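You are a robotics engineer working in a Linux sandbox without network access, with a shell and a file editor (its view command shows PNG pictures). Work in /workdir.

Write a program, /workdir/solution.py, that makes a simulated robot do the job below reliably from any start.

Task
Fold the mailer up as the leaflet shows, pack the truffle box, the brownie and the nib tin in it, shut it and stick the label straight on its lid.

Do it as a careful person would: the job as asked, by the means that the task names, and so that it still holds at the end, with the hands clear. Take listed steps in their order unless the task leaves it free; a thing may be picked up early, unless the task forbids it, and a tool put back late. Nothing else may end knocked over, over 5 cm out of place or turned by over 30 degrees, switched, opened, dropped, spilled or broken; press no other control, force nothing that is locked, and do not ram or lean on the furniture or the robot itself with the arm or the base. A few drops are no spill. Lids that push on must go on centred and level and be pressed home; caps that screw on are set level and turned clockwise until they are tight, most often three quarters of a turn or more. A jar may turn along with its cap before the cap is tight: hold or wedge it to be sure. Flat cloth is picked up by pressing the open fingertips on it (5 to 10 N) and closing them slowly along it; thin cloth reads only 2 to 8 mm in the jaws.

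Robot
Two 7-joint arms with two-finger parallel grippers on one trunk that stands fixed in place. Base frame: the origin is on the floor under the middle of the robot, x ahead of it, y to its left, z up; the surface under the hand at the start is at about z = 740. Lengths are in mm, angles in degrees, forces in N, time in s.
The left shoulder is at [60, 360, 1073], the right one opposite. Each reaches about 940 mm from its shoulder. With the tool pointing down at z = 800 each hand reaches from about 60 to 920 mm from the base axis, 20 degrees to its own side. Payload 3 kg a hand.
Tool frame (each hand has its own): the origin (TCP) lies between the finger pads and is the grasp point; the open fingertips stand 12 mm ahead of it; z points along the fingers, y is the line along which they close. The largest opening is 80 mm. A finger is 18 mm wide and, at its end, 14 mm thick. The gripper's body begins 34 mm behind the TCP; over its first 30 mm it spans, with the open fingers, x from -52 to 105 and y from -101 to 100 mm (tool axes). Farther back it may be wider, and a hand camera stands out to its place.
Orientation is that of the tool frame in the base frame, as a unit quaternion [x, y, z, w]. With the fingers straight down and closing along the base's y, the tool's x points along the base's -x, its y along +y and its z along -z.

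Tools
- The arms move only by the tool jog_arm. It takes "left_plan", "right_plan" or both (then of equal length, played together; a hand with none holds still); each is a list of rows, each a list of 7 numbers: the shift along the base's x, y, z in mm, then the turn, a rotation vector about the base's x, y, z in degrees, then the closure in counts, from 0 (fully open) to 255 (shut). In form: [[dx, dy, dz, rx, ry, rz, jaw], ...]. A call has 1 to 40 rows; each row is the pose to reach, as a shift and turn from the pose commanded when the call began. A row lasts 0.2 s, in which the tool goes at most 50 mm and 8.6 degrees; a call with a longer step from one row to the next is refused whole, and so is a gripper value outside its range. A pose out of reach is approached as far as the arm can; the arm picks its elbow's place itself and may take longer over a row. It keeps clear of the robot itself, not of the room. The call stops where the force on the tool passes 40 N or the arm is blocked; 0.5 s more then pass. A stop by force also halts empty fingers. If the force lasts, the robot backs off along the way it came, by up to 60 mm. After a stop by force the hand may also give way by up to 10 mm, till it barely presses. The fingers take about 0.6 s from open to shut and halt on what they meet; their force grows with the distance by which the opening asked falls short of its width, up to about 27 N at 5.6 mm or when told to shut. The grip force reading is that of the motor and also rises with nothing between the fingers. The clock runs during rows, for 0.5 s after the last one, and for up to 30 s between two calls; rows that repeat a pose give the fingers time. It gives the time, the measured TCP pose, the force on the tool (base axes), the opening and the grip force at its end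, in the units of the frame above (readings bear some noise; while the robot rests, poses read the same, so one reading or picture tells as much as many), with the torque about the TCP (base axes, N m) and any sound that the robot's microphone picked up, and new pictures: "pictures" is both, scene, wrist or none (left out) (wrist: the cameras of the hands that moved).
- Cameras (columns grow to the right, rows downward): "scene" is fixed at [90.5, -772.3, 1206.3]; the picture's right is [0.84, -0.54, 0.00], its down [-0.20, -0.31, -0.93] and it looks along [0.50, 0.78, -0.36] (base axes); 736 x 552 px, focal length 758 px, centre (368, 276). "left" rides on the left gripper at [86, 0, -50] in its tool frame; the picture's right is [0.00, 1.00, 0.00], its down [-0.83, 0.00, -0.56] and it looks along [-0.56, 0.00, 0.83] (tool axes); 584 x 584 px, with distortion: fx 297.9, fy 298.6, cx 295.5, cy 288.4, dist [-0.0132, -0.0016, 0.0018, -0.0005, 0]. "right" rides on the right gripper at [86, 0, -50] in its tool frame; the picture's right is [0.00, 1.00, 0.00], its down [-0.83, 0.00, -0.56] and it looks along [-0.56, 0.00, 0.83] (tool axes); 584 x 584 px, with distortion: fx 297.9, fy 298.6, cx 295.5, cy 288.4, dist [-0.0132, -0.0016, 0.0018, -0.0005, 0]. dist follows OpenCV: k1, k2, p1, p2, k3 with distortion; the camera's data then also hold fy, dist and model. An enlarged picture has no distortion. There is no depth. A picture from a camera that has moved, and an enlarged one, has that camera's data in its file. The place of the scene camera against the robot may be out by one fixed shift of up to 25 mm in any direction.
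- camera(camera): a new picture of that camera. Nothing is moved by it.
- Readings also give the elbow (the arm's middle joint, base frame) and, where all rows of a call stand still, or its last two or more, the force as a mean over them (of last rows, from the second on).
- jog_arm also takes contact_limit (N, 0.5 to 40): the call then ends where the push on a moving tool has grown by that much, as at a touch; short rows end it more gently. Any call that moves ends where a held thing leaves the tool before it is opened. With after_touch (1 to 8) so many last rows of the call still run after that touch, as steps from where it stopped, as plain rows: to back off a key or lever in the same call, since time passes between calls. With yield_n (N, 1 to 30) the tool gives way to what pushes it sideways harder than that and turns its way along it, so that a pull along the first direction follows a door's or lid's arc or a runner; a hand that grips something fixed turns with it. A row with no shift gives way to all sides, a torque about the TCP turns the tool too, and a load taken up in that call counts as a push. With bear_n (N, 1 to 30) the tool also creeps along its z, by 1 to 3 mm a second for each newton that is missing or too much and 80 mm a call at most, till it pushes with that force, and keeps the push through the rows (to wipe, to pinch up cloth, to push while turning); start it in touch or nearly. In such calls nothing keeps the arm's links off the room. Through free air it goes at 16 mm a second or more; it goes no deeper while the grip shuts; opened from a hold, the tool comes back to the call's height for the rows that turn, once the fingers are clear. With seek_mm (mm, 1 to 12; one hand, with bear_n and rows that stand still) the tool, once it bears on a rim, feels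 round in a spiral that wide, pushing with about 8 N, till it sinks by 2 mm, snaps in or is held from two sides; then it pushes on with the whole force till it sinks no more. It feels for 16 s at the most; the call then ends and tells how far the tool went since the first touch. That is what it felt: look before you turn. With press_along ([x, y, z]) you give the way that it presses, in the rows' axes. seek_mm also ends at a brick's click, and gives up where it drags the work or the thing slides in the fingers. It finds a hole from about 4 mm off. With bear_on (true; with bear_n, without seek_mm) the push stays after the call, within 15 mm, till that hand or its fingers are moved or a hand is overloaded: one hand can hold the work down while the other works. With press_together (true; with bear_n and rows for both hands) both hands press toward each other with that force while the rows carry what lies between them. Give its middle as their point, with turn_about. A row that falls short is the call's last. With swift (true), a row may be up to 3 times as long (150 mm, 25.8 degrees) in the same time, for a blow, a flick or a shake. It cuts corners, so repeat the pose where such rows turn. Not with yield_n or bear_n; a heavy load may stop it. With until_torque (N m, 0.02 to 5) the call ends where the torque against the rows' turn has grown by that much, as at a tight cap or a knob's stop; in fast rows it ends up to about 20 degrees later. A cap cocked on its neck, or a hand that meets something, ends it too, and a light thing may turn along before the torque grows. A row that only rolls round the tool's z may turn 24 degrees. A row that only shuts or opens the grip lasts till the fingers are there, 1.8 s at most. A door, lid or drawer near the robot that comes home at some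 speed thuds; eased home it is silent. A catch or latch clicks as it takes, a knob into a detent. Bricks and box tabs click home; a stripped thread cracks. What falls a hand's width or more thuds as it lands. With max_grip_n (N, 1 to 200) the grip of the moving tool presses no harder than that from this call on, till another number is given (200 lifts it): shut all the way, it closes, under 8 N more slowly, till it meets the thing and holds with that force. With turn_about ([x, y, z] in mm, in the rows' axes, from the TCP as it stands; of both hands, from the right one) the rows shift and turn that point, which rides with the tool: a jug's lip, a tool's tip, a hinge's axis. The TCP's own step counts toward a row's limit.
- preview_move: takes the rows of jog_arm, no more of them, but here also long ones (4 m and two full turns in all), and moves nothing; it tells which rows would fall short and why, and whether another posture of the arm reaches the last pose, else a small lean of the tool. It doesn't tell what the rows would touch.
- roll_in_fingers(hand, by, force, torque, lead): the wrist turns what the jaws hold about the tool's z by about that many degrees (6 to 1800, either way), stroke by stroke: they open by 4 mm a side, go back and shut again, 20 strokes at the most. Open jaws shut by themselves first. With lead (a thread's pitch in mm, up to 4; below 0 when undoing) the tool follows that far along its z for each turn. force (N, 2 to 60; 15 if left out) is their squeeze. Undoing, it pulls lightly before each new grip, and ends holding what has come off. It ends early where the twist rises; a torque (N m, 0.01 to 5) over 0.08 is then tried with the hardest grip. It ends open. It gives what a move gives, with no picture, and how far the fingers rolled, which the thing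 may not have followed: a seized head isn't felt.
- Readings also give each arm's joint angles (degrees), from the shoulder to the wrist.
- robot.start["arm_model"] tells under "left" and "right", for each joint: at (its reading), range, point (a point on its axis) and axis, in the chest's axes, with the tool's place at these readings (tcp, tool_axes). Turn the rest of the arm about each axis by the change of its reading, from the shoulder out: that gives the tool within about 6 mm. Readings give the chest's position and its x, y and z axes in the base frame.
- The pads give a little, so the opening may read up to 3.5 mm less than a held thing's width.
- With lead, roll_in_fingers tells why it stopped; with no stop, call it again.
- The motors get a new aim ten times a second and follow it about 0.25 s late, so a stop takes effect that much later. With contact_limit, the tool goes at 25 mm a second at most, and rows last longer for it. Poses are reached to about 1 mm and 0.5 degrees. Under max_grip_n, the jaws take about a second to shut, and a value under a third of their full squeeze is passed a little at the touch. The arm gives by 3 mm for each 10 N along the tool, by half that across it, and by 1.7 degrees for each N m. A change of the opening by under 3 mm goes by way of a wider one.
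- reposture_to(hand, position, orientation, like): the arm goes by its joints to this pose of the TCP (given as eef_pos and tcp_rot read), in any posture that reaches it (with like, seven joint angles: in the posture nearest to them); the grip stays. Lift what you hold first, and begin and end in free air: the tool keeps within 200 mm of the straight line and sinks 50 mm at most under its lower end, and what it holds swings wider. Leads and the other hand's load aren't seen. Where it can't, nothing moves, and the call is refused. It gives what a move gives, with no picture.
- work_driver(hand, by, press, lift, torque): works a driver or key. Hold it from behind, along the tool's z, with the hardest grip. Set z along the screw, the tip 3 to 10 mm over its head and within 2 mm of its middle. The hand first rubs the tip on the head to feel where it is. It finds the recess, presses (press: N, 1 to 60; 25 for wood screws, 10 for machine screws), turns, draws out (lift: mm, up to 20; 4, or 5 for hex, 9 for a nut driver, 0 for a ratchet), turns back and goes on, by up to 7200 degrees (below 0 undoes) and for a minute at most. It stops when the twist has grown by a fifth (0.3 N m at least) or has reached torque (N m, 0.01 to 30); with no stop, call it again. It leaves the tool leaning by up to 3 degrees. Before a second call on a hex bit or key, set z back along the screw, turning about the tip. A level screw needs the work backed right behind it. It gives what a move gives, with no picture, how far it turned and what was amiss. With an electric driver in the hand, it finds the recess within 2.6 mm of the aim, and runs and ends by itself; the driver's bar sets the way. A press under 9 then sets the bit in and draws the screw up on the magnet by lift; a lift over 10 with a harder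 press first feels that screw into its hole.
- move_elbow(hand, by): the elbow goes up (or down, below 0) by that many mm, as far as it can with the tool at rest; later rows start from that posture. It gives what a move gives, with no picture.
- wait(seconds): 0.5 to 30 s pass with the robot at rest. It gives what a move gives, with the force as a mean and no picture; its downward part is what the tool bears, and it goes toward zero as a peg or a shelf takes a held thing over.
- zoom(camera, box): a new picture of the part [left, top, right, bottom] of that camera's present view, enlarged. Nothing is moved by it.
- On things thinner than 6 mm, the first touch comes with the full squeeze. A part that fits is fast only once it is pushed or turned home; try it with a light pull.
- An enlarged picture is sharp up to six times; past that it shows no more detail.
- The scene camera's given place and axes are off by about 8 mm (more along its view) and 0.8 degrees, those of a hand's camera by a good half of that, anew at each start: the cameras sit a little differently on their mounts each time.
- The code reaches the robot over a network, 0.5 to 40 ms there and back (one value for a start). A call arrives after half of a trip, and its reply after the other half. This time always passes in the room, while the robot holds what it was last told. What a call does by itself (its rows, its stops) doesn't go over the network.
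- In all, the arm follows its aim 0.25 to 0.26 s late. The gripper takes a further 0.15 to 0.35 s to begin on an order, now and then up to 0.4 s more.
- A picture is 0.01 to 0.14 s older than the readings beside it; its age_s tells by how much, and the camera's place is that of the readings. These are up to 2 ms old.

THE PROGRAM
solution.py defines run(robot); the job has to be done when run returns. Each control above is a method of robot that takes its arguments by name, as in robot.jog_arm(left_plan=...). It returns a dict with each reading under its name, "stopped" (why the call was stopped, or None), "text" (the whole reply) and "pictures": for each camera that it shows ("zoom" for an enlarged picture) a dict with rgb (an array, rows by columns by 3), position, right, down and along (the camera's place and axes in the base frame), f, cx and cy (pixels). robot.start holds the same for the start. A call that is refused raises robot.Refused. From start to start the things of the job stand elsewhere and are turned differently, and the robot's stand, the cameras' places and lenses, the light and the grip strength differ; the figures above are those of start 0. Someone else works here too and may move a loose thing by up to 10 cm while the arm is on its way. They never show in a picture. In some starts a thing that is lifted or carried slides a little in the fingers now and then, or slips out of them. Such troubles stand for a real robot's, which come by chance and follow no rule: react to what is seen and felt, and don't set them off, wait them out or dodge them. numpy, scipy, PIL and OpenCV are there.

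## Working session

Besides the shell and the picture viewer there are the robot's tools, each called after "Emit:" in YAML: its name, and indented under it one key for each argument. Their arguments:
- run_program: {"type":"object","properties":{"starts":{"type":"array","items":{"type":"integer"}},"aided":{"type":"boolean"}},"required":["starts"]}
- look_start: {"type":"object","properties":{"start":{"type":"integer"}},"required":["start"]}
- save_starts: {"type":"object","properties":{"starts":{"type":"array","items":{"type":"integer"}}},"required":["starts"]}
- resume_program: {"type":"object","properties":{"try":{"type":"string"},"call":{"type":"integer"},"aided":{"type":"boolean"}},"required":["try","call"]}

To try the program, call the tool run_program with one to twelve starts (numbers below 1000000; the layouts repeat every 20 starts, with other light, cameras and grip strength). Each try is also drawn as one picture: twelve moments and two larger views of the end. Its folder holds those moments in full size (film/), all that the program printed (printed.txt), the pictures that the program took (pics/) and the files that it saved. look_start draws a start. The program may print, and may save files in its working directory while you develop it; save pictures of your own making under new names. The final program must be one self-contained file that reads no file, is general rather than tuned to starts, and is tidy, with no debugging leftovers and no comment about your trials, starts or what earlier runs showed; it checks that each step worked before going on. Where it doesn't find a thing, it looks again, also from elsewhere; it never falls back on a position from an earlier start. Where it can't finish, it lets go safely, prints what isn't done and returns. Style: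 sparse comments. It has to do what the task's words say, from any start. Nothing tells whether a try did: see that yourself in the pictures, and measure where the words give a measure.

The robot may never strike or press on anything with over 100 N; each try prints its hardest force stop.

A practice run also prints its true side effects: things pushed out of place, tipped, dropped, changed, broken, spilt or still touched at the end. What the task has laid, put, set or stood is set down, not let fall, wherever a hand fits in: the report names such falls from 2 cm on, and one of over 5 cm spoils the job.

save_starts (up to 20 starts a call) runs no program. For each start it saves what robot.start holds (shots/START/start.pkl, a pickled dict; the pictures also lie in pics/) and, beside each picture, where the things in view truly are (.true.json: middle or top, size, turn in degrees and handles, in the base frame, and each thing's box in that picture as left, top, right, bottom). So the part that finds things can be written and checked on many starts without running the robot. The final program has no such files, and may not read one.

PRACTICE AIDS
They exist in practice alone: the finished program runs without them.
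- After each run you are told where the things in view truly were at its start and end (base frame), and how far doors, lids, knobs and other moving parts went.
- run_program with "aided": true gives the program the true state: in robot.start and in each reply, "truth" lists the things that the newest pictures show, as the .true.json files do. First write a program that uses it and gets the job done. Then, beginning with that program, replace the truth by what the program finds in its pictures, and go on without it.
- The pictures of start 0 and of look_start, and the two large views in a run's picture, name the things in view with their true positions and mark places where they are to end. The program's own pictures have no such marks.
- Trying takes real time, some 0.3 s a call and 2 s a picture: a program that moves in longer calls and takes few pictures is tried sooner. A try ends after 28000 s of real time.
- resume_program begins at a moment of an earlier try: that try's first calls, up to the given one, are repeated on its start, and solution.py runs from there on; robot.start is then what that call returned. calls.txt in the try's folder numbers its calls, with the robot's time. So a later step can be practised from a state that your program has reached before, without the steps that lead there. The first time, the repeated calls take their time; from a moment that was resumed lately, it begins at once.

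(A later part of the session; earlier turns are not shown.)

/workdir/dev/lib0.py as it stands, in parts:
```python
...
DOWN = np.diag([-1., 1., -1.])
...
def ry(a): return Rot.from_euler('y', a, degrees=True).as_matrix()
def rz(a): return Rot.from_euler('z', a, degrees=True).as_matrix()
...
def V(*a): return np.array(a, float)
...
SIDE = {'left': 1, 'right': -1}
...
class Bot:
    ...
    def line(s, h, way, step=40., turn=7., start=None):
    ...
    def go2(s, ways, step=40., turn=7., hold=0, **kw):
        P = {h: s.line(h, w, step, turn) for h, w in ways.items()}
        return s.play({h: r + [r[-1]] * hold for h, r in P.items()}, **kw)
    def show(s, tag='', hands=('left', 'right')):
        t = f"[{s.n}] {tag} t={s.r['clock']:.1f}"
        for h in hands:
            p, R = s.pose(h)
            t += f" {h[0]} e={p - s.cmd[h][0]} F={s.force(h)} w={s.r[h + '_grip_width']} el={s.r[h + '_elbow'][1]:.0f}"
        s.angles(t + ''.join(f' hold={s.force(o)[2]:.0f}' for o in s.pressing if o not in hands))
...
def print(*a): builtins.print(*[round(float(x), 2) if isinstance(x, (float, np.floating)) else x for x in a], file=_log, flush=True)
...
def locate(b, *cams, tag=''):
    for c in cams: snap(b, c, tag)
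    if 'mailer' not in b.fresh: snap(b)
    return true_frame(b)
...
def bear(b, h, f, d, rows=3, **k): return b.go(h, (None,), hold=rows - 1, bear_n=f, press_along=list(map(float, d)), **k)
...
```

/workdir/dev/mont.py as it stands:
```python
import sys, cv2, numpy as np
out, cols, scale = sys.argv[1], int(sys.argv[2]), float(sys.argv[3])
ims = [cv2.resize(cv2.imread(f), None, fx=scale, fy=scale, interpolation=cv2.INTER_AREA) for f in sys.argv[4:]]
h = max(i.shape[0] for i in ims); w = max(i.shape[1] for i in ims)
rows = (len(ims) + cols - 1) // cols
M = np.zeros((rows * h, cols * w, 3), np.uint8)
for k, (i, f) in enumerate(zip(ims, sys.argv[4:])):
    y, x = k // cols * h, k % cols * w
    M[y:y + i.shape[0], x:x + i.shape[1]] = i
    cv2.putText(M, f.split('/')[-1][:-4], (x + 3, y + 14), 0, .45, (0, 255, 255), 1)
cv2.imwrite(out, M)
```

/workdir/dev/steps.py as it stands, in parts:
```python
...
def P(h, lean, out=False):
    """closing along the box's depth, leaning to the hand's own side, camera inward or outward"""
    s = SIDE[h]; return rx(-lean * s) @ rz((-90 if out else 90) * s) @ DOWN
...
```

View /tmp/m.png

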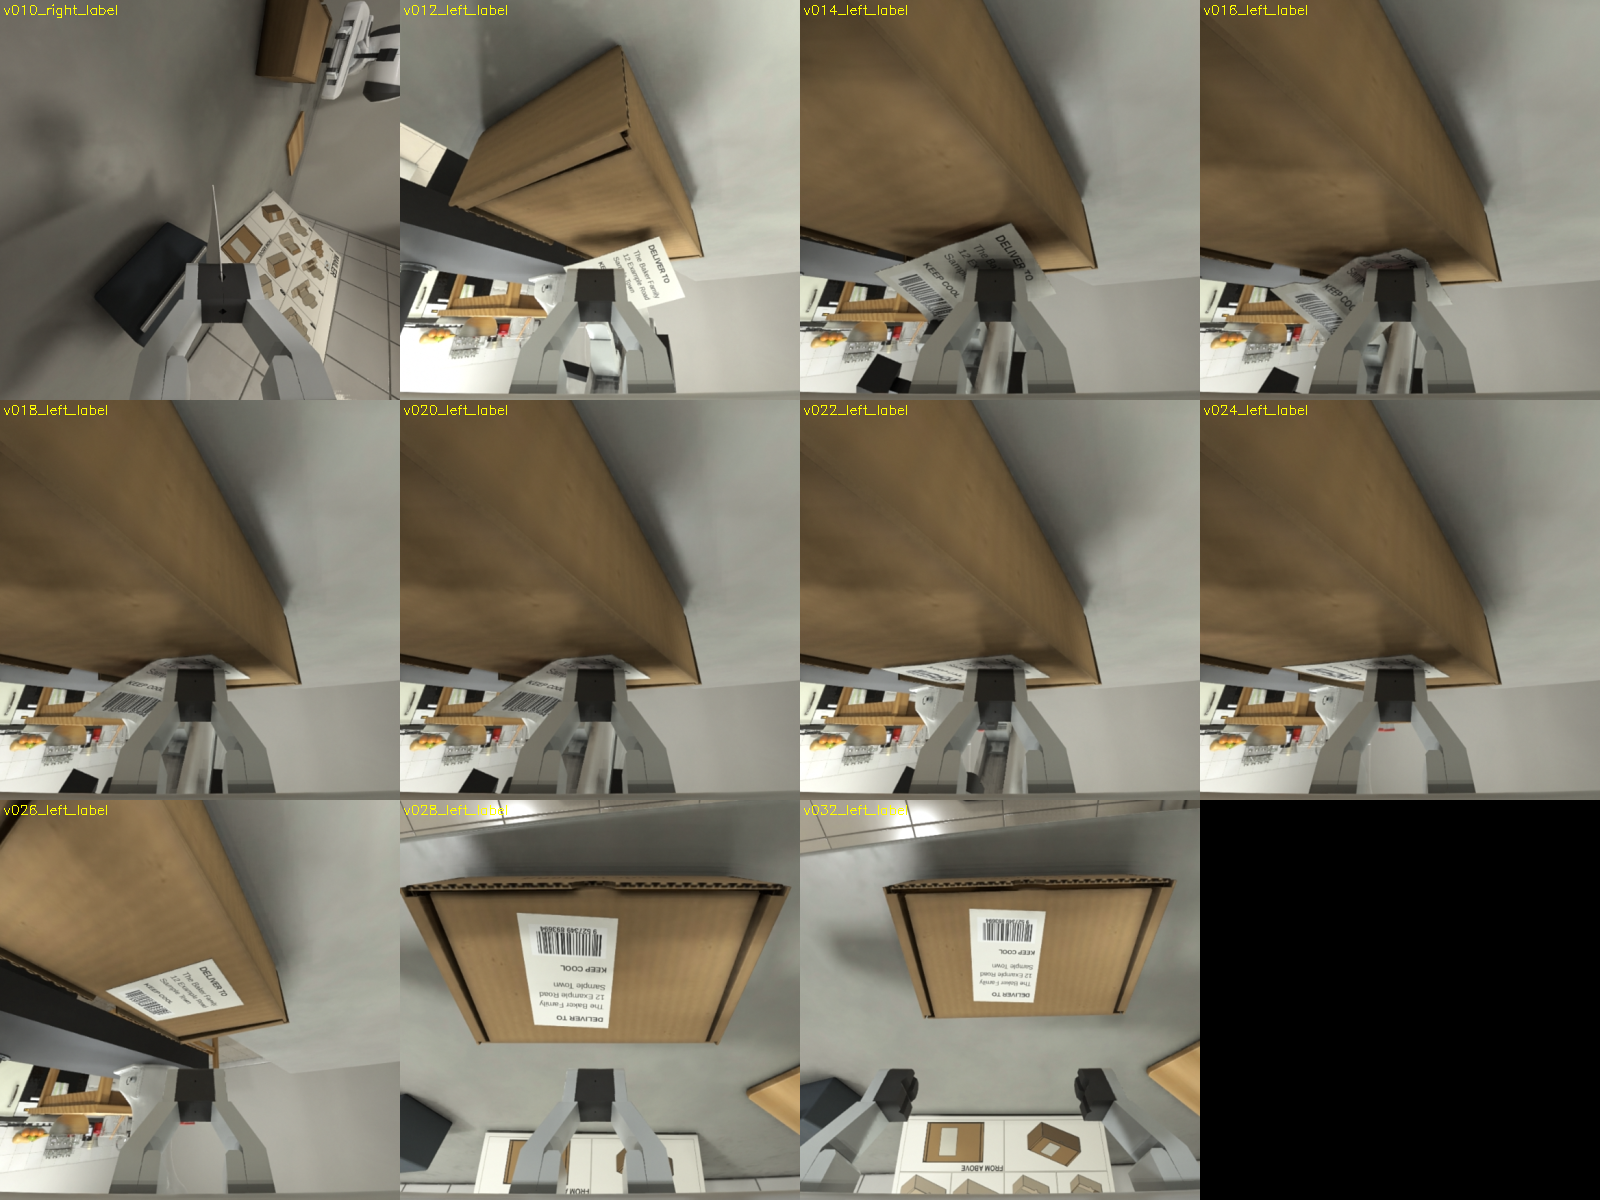

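```bash
cd /workdir
cat /tmp/rect.py | head -30; python3 - <<'E'
import pickle,numpy as np,cv2,json,glob
d=pickle.load(open('/workdir/runs/043_start59/v062_right_feeder.pkl','rb')); p=d['pic']; print({k:v for k,v in p.items() if k!='rgb'}); print(d['truth']['label'], d['truth'].get('label feeder'))
def rect(p,c,yaw,z,S=5,H=80):
    g=np.arange(-H,H,1/S); U,W=np.meshgrid(-g,-g,indexing='ij'); a=np.radians(yaw)
    X=np.stack([c[0]+U*np.cos(a)-W*np.sin(a),c[1]+U*np.sin(a)+W*np.cos(a),U*0+z],-1)-p['position']
    q=X@np.array([p['right'],p['down'],p['along']]).T; x=q[...,0]/q[...,2]; y=q[...,1]/q[...,2]
    o=cv2.remap(np.asarray(p['rgb'])[...,::-1].copy(),(p['cx']+p['f']*x).astype('f4'),(p['cy']+p['fy']*y).astype('f4'),cv2.INTER_CUBIC)
    for k in range(0,2*H,10): cv2.line(o,(0,k*S),(14,k*S),(0,255,255)); cv2.putText(o,str(H-k),(16,k*S+4),0,.4,(0,255,255))
    return o
t=d['truth']['label']; A=rect(p,t['centre'],t['yaw']+90,815)
d2=pickle.load(open('/workdir/runs/043_start59/v058_left_shut.pkl','rb')); B=cv2.resize(np.asarray(d2['pic']['rgb'])[90:210,30:190,::-1],(1066,800),interpolation=cv2.INTER_CUBIC)
cv2.imwrite('/tmp/m.png',np.hstack([A,B]))
for f in glob.glob('/workdir/shots/0/pics/*.true.json'):
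    for t in json.load(open(f))['things']:
        if 'label' in t['name']: print(t)
E
```

```text
import pickle,sys,numpy as np,cv2
def rect(f,ur,vr,z,s):
    d=pickle.load(open(f,'rb')); p=d['pic']; m=d['truth']['mailer']; a=np.radians(m['yaw']+90)
    u,v=np.meshgrid(np.arange(ur[1],ur[0],-1/s),np.arange(vr[1],vr[0],-1/s),indexing='ij')
    P=np.stack([m['centre'][0]+u*np.cos(a)-v*np.sin(a),m['centre'][1]+u*np.sin(a)+v*np.cos(a),0*u+740+z],-1)-np.array(p['position'])
    x,y,w=P@np.array(p['right']),P@np.array(p['down']),P@np.array(p['along']); x/=w;y/=w
    k1,k2,p1,p2,_=p.get('dist',[0]*5); r=x*x+y*y; g=1+k1*r+k2*r*r
    X=x*g+2*p1*x*y+p2*(r+2*x*x); Y=y*g+p1*(r+2*y*y)+2*p2*x*y
    return cv2.remap(p['rgb'][...,::-1].copy(),np.float32(X*p['f']+p['cx']),np.float32(Y*p.get('fy',p['f'])+p['cy']),cv2.INTER_CUBIC)
if __name__=='__main__':
    ims=[rect(f,(-70,70),(-120,120),3,5) for f in sys.argv[1:]]
    cv2.imwrite('/tmp/r.png',np.vstack(ims))
{'position': array([ 630.3, -379.7,  979.6]), 'right': array([-0.2418,  0.9703,  0.0011]), 'down': array([0.8018, 0.1992, 0.5633]), 'along': array([ 0.5464,  0.1371, -0.8262]), 'f': 297.9, 'cx': 295.5, 'cy': 288.4, 'fy': 298.6, 'dist': array([-0.0132, -0.0016,  0.0018, -0.0005,  0.    ]), 'model': 'radial', 'age_s': 0.037}
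{'name': 'label', 'centre': [711.0, -360.0, 815.0], 'size': [56.0, 80.0, 0.0], 'yaw': -76.0, 'tilt': 0, 'foot_top_z': [814.0, 816.0]} {'name': 'label feeder', 'centre': [752.0, -350.0, 777.0], 'size': [120.0, 118.0, 75.0], 'yaw': -76.0, 'tilt': 0, 'foot_top_z': [740.0, 815.0]}
{'name': 'label', 'centre': [544.0, -389.0, 815.0], 'size': [56.0, 80.0, 0.0], 'yaw': -118.0, 'tilt': 0, 'foot_top_z': [814.0, 816.0], 'box': [530, 423, 642, 464]}
{'name': 'label feeder', 'centre': [582.0, -409.0, 777.0], 'size': [120.0, 118.0, 75.0], 'yaw': -118.0, 'tilt': 0, 'foot_top_z': [740.0, 815.0], 'box': [549, 404, 731, 552]}
{'name': 'label', 'centre': [544.0, -389.0, 815.0], 'size': [56.0, 80.0, 0.0], 'yaw': -118.0, 'tilt': 0, 'foot_top_z': [814.0, 816.0], 'box': [65, -12, 155, 121]}
{'name': 'label feeder', 'centre': [582.0, -409.0, 777.0], 'size': [120.0, 118.0, 75.0], 'yaw': -118.0, 'tilt': 0, 'foot_top_z': [740.0, 815.0], 'box': [24, -11, 204, 197]}
{'name': 'label', 'centre': [544.0, -389.0, 815.0], 'size': [56.0, 80.0, 0.0], 'yaw': -118.0, 'tilt': 0, 'foot_top_z': [814.0, 816.0]}
{'name': 'label feeder', 'centre': [582.0, -409.0, 777.0], 'size': [120.0, 118.0, 75.0], 'yaw': -118.0, 'tilt': 0, 'foot_top_z': [740.0, 815.0]}
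```

View /tmp/m.png

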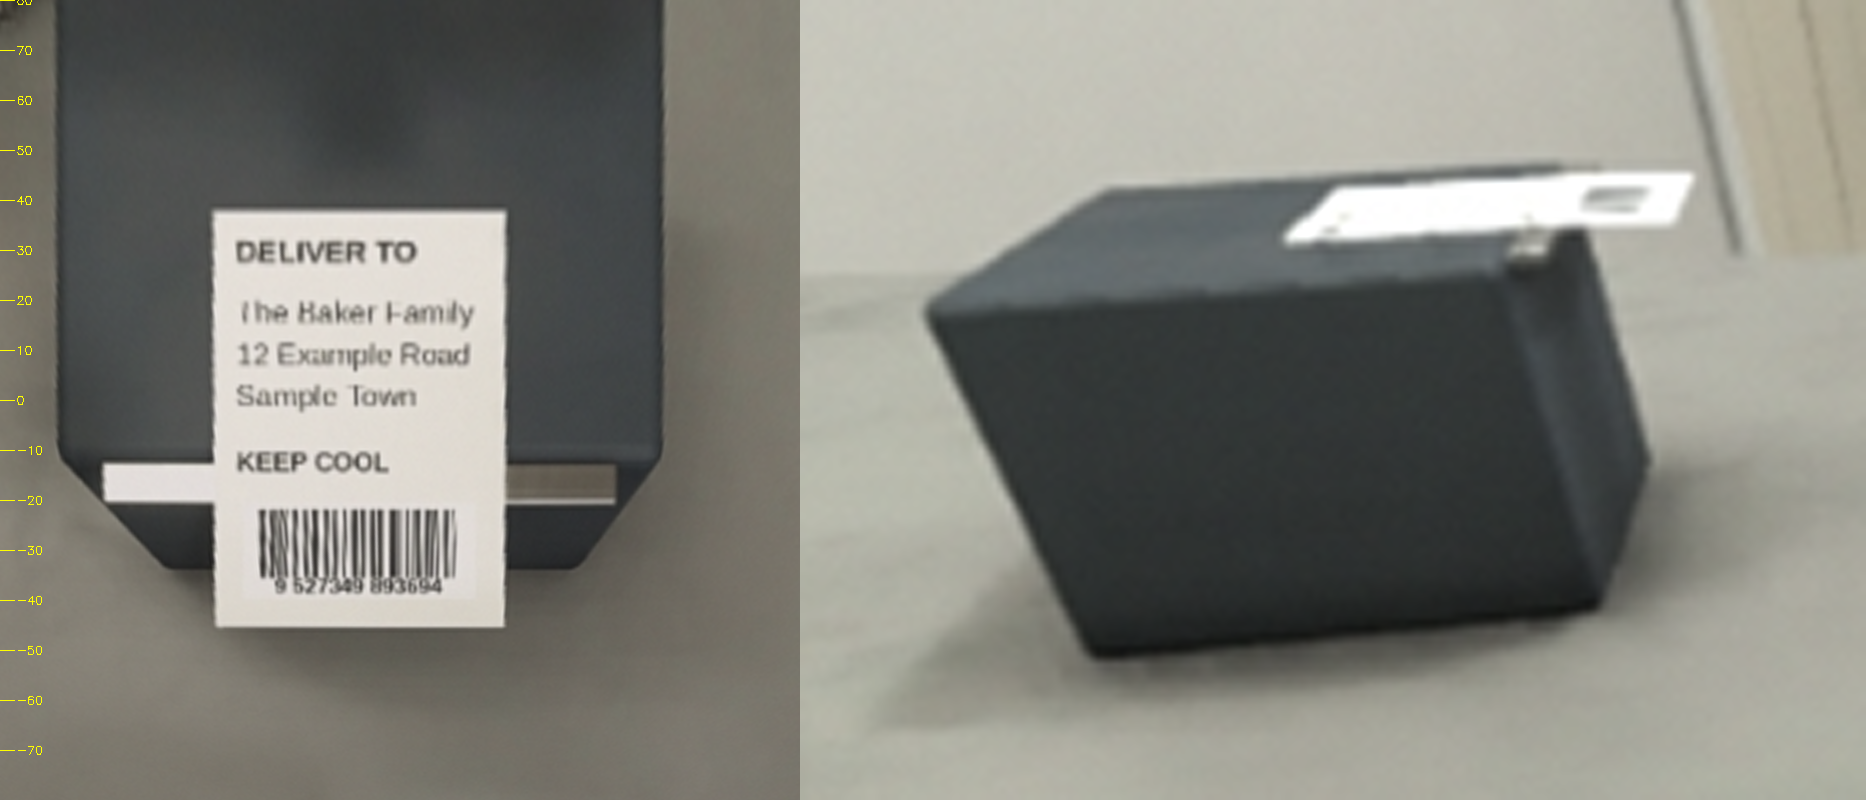

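```bash
cd /workdir; python3 dev/mont.py /tmp/m.png 5 0.52 $(for k in $(seq 0 19); do echo shots/$k/pics/000_scene.png; done); python3 dev/mont.py /tmp/m2.png 8 0.42 $(for k in $(seq 0 19); do echo shots/$k/pics/000_left.png shots/$k/pics/000_right.png; done); python3 - <<'E'
import pickle,json,glob,numpy as np
for k in list(range(20))+[39,59,79,99,119]:
    s=pickle.load(open(f'/workdir/shots/{k}/start.pkl','rb')); T={}
    for f in glob.glob(f'/workdir/shots/{k}/pics/*.true.json'):
        for t in json.load(open(f))['things']: T[t['name']]=t
    print(k,np.round(s['left_eef_pos']),np.round(s['right_eef_pos']),T['mailer']['centre'][2],T['mailer']['size'],[T[n]['size'] for n in ('brownie','truffle box','nib tin','label') if n in T],np.round(s['pictures']['scene']['position']),s['pictures']['left']['f'],s['pictures']['left']['rgb'].shape[:2])
E
cat dev/e6.py
```

```text
0 [ 501.  308. 1012.] [ 658. -236. 1061.] 741.0 [196.0, 113.0, 3.0] [[34.0, 78.0, 18.0], [40.0, 76.0, 36.0], [45.0, 45.0, 22.0], [56.0, 80.0, 0.0]] [  90. -772. 1206.] 297.9 (584, 584)
1 [451. 447. 988.] [ 485.   14. 1009.] 741.0 [196.0, 113.0, 3.0] [[34.0, 78.0, 18.0], [40.0, 76.0, 36.0], [45.0, 45.0, 22.0], [56.0, 80.0, 0.0]] [  202. -1108.  1343.] 297.9 (584, 584)
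2 [ 528.  231. 1083.] [ 513. -170. 1066.] 741.0 [196.0, 113.0, 3.0] [[34.0, 78.0, 18.0], [40.0, 76.0, 36.0], [45.0, 45.0, 22.0], [56.0, 80.0, 0.0]] [ 115. -770. 1188.] 297.9 (584, 584)
3 [ 579.  321. 1066.] [ 549. -204. 1046.] 741.0 [196.0, 113.0, 3.0] [[34.0, 78.0, 18.0], [40.0, 76.0, 36.0], [45.0, 45.0, 22.0], [56.0, 80.0, 0.0]] [  82. -692. 1151.] 297.9 (584, 584)
4 [ 490.  299. 1026.] [ 616. -171. 1024.] 741.0 [196.0, 113.0, 3.0] [[34.0, 78.0, 18.0], [40.0, 76.0, 36.0], [45.0, 45.0, 22.0], [56.0, 80.0, 0.0]] [ 311. -841. 1100.] 297.9 (584, 584)
5 [ 469.  258. 1073.] [ 561. -143. 1010.] 741.0 [196.0, 113.0, 3.0] [[34.0, 78.0, 18.0], [40.0, 76.0, 36.0], [45.0, 45.0, 22.0], [56.0, 80.0, 0.0]] [ -722. -1064.  1401.] 297.9 (584, 584)
6 [ 464.  262. 1044.] [ 523. -144. 1027.] 741.0 [196.0, 113.0, 3.0] [[34.0, 78.0, 18.0], [40.0, 76.0, 36.0], [45.0, 45.0, 22.0], [56.0, 80.0, 0.0]] [ 161. -674. 1144.] 297.9 (584, 584)
7 [549. 246. 978.] [ 529. -258. 1049.] 741.0 [196.0, 113.0, 3.0] [[34.0, 78.0, 18.0], [40.0, 76.0, 36.0], [45.0, 45.0, 22.0], [56.0, 80.0, 0.0]] [ 446. -918. 1229.] 297.9 (584, 584)
8 [ 512.  371. 1051.] [ 506. -108. 1059.] 741.0 [196.0, 113.0, 3.0] [[34.0, 78.0, 18.0], [40.0, 76.0, 36.0], [45.0, 45.0, 22.0], [56.0, 80.0, 0.0]] [ 203. -749. 1098.] 297.9 (584, 584)
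9 [ 524.  325. 1008.] [ 406.  -60. 1084.] 742.0 [196.0, 113.0, 3.0] [[34.0, 78.0, 18.0], [40.0, 76.0, 36.0], [45.0, 45.0, 22.0], [56.0, 80.0, 0.0]] [  23.  149. 2074.] 297.9 (584, 584)
10 [ 492.  395. 1030.] [ 618.   -8. 1014.] 741.0 [196.0, 113.0, 3.0] [[34.0, 78.0, 18.0], [40.0, 76.0, 36.0], [45.0, 45.0, 22.0], [56.0, 80.0, 0.0]] [ 175. -759. 1045.] 297.9 (584, 584)
11 [534. 287. 996.] [ 550. -214. 1052.] 741.0 [196.0, 113.0, 3.0] [[34.0, 78.0, 18.0], [40.0, 76.0, 36.0], [45.0, 45.0, 22.0], [56.0, 80.0, 0.0]] [ 316. -728. 1128.] 297.9 (584, 584)
12 [ 562.  353. 1043.] [ 646. -163. 1030.] 741.0 [196.0, 113.0, 3.0] [[34.0, 78.0, 18.0], [40.0, 76.0, 36.0], [45.0, 45.0, 22.0], [56.0, 80.0, 0.0]] [ 189.  -60. 1749.] 297.9 (584, 584)
13 [ 474.  308. 1030.] [ 532. -117. 1021.] 741.0 [196.0, 113.0, 3.0] [[34.0, 78.0, 18.0], [40.0, 76.0, 36.0], [45.0, 45.0, 22.0], [56.0, 80.0, 0.0]] [ 157. -828. 1179.] 297.9 (584, 584)
14 [ 474.  287. 1060.] [ 576. -142.  995.] 741.0 [196.0, 113.0, 3.0] [[34.0, 78.0, 18.0], [40.0, 76.0, 36.0], [45.0, 45.0, 22.0], [56.0, 80.0, 0.0]] [ 315. -832. 1273.] 297.9 (584, 584)
15 [ 496.  383. 1056.] [ 615. -122. 1070.] 741.0 [196.0, 113.0, 3.0] [[34.0, 78.0, 18.0], [40.0, 76.0, 36.0], [45.0, 45.0, 22.0], [56.0, 80.0, 0.0]] [ 257. -783. 1167.] 297.9 (584, 584)
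16 [ 435.  316. 1087.] [ 663. -145. 1055.] 742.0 [196.0, 113.0, 3.0] [[34.0, 78.0, 18.0], [40.0, 76.0, 36.0], [45.0, 45.0, 22.0], [56.0, 80.0, 0.0]] [ 171. -813. 1081.] 297.9 (584, 584)
17 [ 428.  305. 1066.] [ 573. -110.  984.] 741.0 [196.0, 113.0, 3.0] [[34.0, 78.0, 18.0], [40.0, 76.0, 36.0], [45.0, 45.0, 22.0], [56.0, 80.0, 0.0]] [  82. -702. 1052.] 297.9 (584, 584)
18 [ 435.  369. 1077.] [ 479.  -77. 1025.] 741.0 [196.0, 113.0, 3.0] [[34.0, 78.0, 18.0], [40.0, 76.0, 36.0], [45.0, 45.0, 22.0], [56.0, 80.0, 0.0]] [ 282. -683. 1256.] 297.9 (584, 584)
19 [ 582.  306. 1028.] [ 480.  -71. 1016.] 741.0 [196.0, 113.0, 3.0] [[34.0, 78.0, 18.0], [40.0, 76.0, 36.0], [45.0, 45.0, 22.0], [56.0, 80.0, 0.0]] [  74. -732. 1057.] 297.9 (584, 584)
39 [ 518.  297. 1064.] [ 558. -167. 1022.] 741.0 [196.0, 113.0, 3.0] [[34.0, 78.0, 18.0], [40.0, 76.0, 36.0], [45.0, 45.0, 22.0], [56.0, 80.0, 0.0]] [  82. -728. 1098.] 297.9 (584, 584)
59 [566. 366. 981.] [ 553. -134. 1074.] 741.0 [196.0, 113.0, 3.0] [[34.0, 78.0, 18.0], [40.0, 76.0, 36.0], [45.0, 45.0, 22.0], [56.0, 80.0, 0.0]] [ 232. -810. 1064.] 297.9 (584, 584)
79 [ 511.  305. 1016.] [ 479.  -76. 1029.] 741.0 [196.0, 113.0, 3.0] [[34.0, 78.0, 18.0], [40.0, 76.0, 36.0], [45.0, 45.0, 22.0], [56.0, 80.0, 0.0]] [ 275. -759. 1282.] 297.9 (584, 584)
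99 [ 547.  338. 1071.] [ 612. -134. 1000.] 741.0 [196.0, 113.0, 3.0] [[34.0, 78.0, 18.0], [40.0, 76.0, 36.0], [45.0, 45.0, 22.0], [56.0, 80.0, 0.0]] [ 114. -692. 1260.] 297.9 (584, 584)
119 [ 412.  306. 1028.] [ 670. -171. 1011.] 741.0 [196.0, 113.0, 3.0] [[34.0, 78.0, 18.0], [40.0, 76.0, 36.0], [45.0, 45.0, 22.0], [56.0, 80.0, 0.0]] [   49. -1072.  1266.] 297.9 (584, 584)
def label(b):
    h = 'right'; t = b.truth['label']; L = Frame(t['centre'], t['yaw'] + 90)
    b.go(h, (V(*b.cmd[h][0][:2], 930),), (L(0, 0, 190), L.R @ DOWN)); snap(b, h, 'feeder')
    R = L.R @ rx(60) @ DOWN; grip = V(-32, -21, 76)
    b.go(h, (L(-60, -120, 150), L.R @ rx(30) @ DOWN), (L(-32, -70, 92), R, jaw_of(24)), (L(-32, -45, 80),))
    b.go(h, (L(*grip),), step=5); b.go(h, (None, None, 255), hold=4); b.show('shut', [h])
    b.go(h, (L(-110, -21, 85),), step=6); b.go(h, (L(-130, -20, 150),)); snap(b, h, 'label'); print(b.truth['label'])
    M = locate(b); R = M.R @ rx(60) @ DOWN; T = lambda z, dv=0: (M(-32, -20 - 28 + 7 + dv, 64 + z), R)
    b.go(h, T(70), T(32)); snap(b, h, 'label'); snap(b, 'left', 'label'); print('label', M.inv(V(*b.truth['label']['centre'])), b.truth['label'])
    for z in (25, 22, 19.5):
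        b.go(h, T(z), step=2, hold=2); b.show(f'z{z}', [h]); print(M.inv(V(*b.truth['label']['centre'])), b.truth['label']['tilt'])
    snap(b, h, 'label'); print('=== label down', b.n)
    b.go(h, (b.cmd[h][0] + R @ V(0, 0, 0) + V(0, 0, 3), None, jaw_of(7)), hold=3); snap(b, h, 'label')
    b.go(h, (b.cmd[h][0] + M.R @ V(0, -40, 4),), step=3); b.show('out', [h]); snap(b, h, 'label'); print(M.inv(V(*b.truth['label']['centre'])), b.truth['label'])
    b.go(h, (b.cmd[h][0] + 60 * ZZ,)); snap(b, h, 'label'); print(M.inv(V(*b.truth['label']['centre'])), b.truth['label'])
def survey(b):
    R = ry(34) @ DOWN
    b.go2({'left': [(V(520, 330, 1060), R, 0)], 'right': [(V(440, -90, 1080), R, 0)]}); locate(b, 'left', 'right', tag='survey')
    b.go2({'right': [(V(520, -330, 1060), R, 0)], 'left': [(V(440, 90, 1080), R, 0)]}); locate(b, 'left', 'right', tag='survey')
    b.go2({h: [(V(480, 200 * s, 950), rz(-70 * s) @ ry(10) @ DOWN, 0)] for h, s in SIDE.items()}); locate(b, 'left', 'right', tag='survey')
def run(robot):
    b = Bot(robot)
    try:
        survey(b); drag(b, locate(b), Frame((490, -20), 0)); front_wall(b)
        print('=== front done', b.n)
        back_wall(b)
        print('=== walls done', b.n); need(b, 'back wall', 70); need(b, 'front wall', 60)
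        side(b, 'left', Frame((480, -40), 0)); print('=== left done', b.n)
        side(b, 'right', Frame((480, 20), 0)); print('=== right done', b.n)
        park(b, 'right'); locate(b, 'left', 'right', tag='box')
        pack(b, 'brownie', 34, 3, 7); pack(b, 'truffle box', 40, 49, 19); pack(b, 'nib tin', 45, -45, 10); print('=== packed', b.n)
        shut(b); print('=== shut', b.n); need(b, 'lid', 80); label(b)
    except Fail as e: print('FAIL', e)
```

View /tmp/m.png

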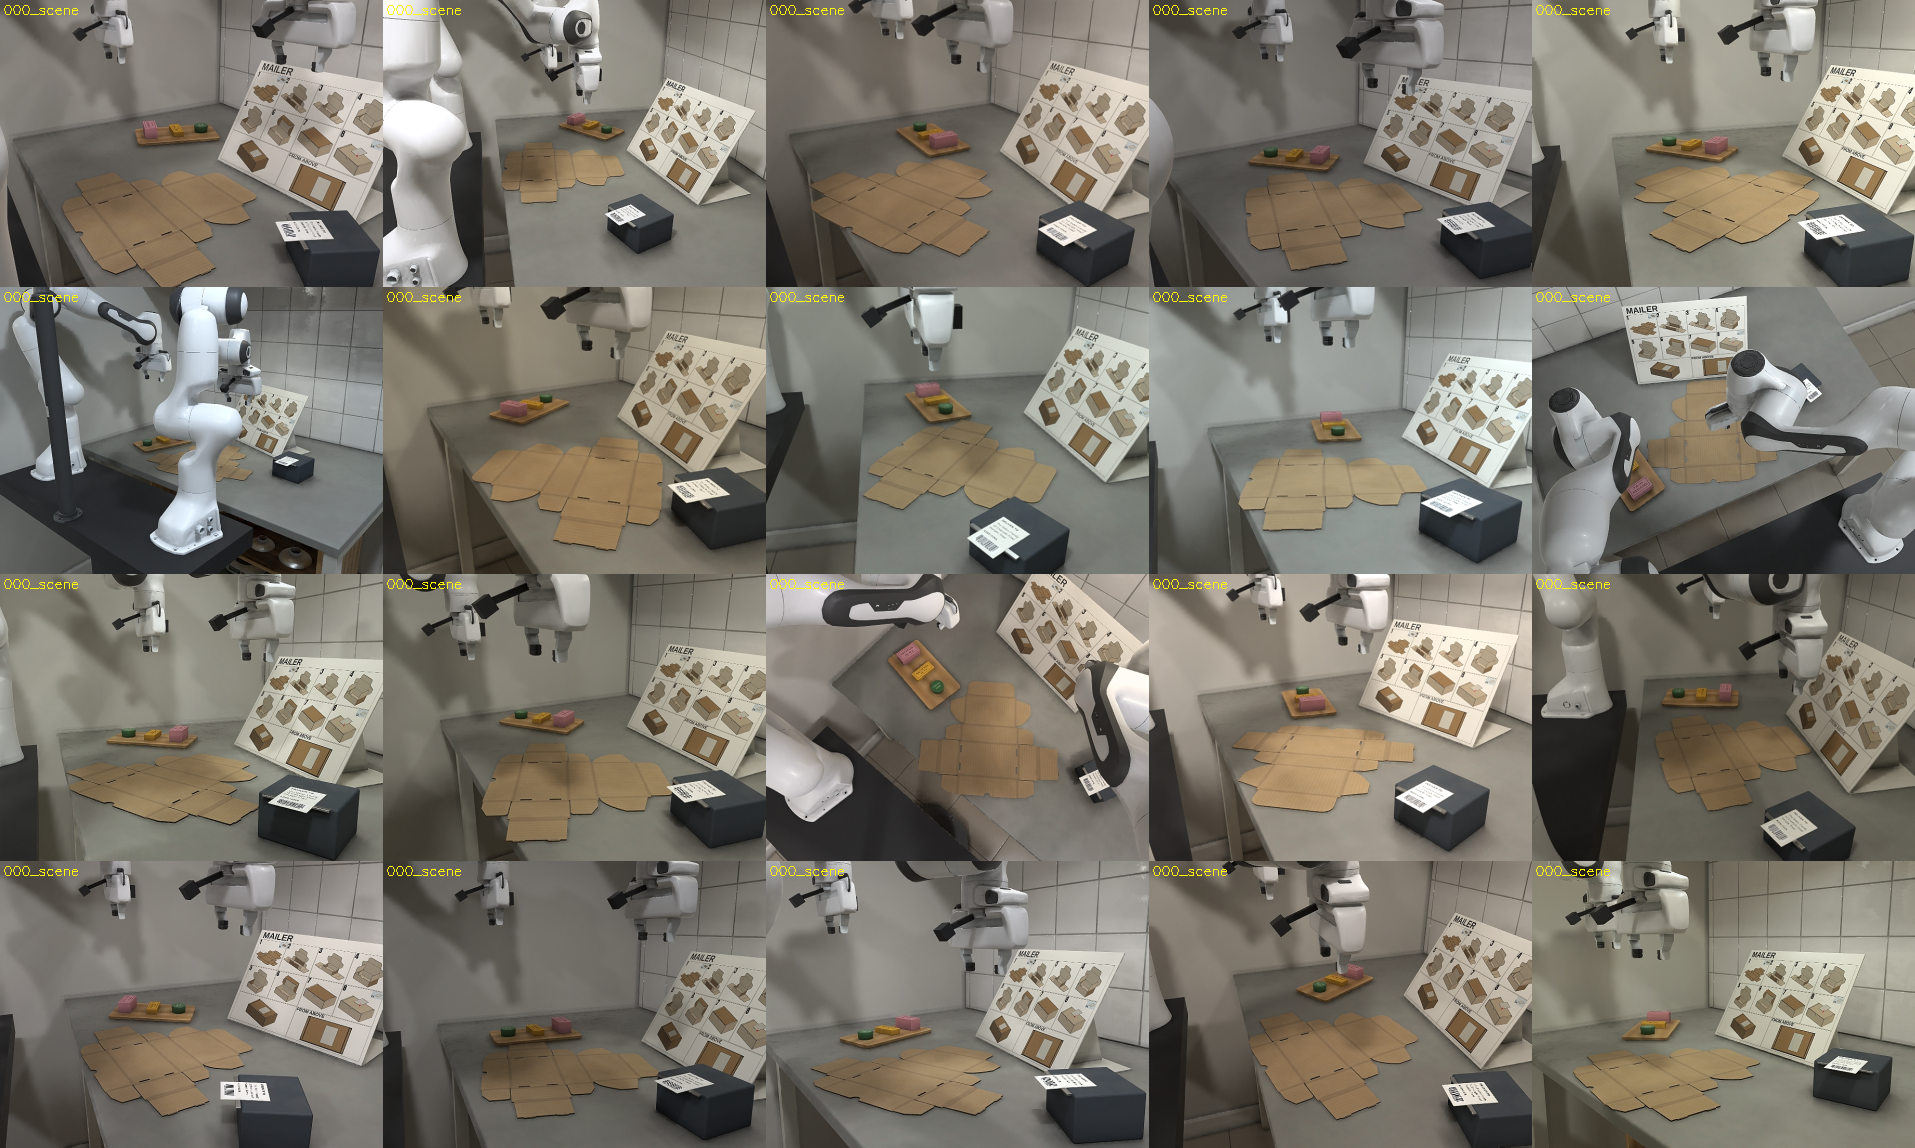

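View /tmp/m2.png

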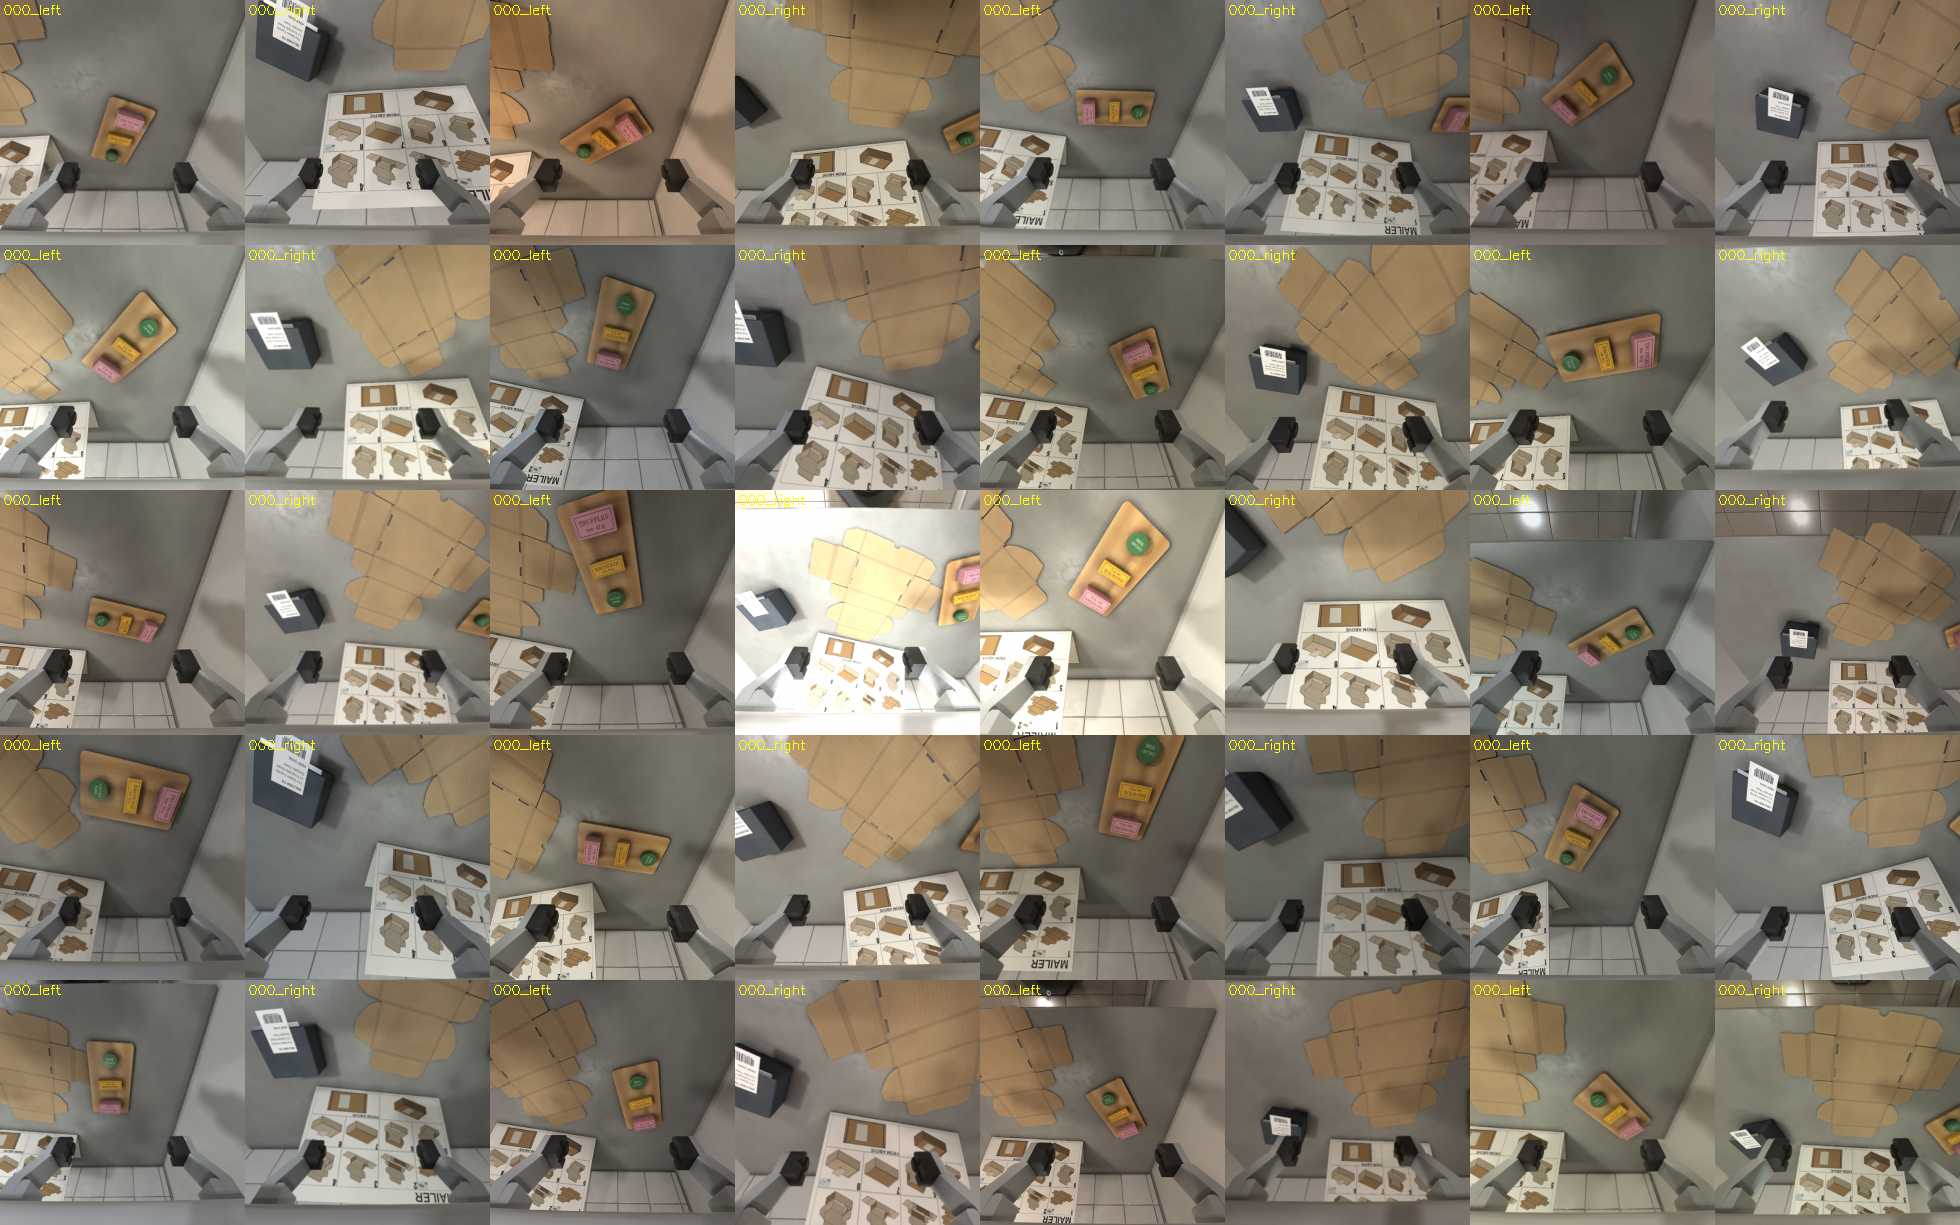

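```bash
cd /workdir/dev
cat > e13.py <<'E'
def run(robot):
    b = Bot(robot); R = ry(34) @ DOWN
    pickle.dump({k: v for k, v in robot.start.items()}, open('start.pkl', 'wb'))
    b.go2({'left': [(V(520, 330, 1060), R, 0)], 'right': [(V(460, -90, 1080), R, 0)]}, hold=1); locate(b, 'left', 'right', tag='survey')
    b.go2({'right': [(V(520, -330, 1060), R, 0)], 'left': [(V(460, 90, 1080), R, 0)]}, hold=1); M = locate(b, 'left', 'right', tag='survey')
    C = M(50, 0, 0)
    b.go2({h: [(C + V(-20, 190 * s, 230), rz(-70 * s) @ ry(10) @ DOWN, 0)] for h, s in SIDE.items()}, hold=1); locate(b, 'left', 'right', tag='survey')
    b.go2({h: [(C + V(0, 190 * s, 200), rz(-10 * s) @ P(h, 55), 0)] for h, s in SIDE.items()}, hold=1); locate(b, 'left', 'right', tag='survey')
    b.show('end')
E
cat lib0.py steps.py e13.py > ../solution.py; python3 mock.py 0 1 4 11 13 2>&1 | tail -30
```

```text
--- start 0
12 calls 14 s []
--- start 1
12 calls 13 s []
--- start 4
12 calls 13 s []
--- start 11
12 calls 13 s []
--- start 13
12 calls 13 s []
```

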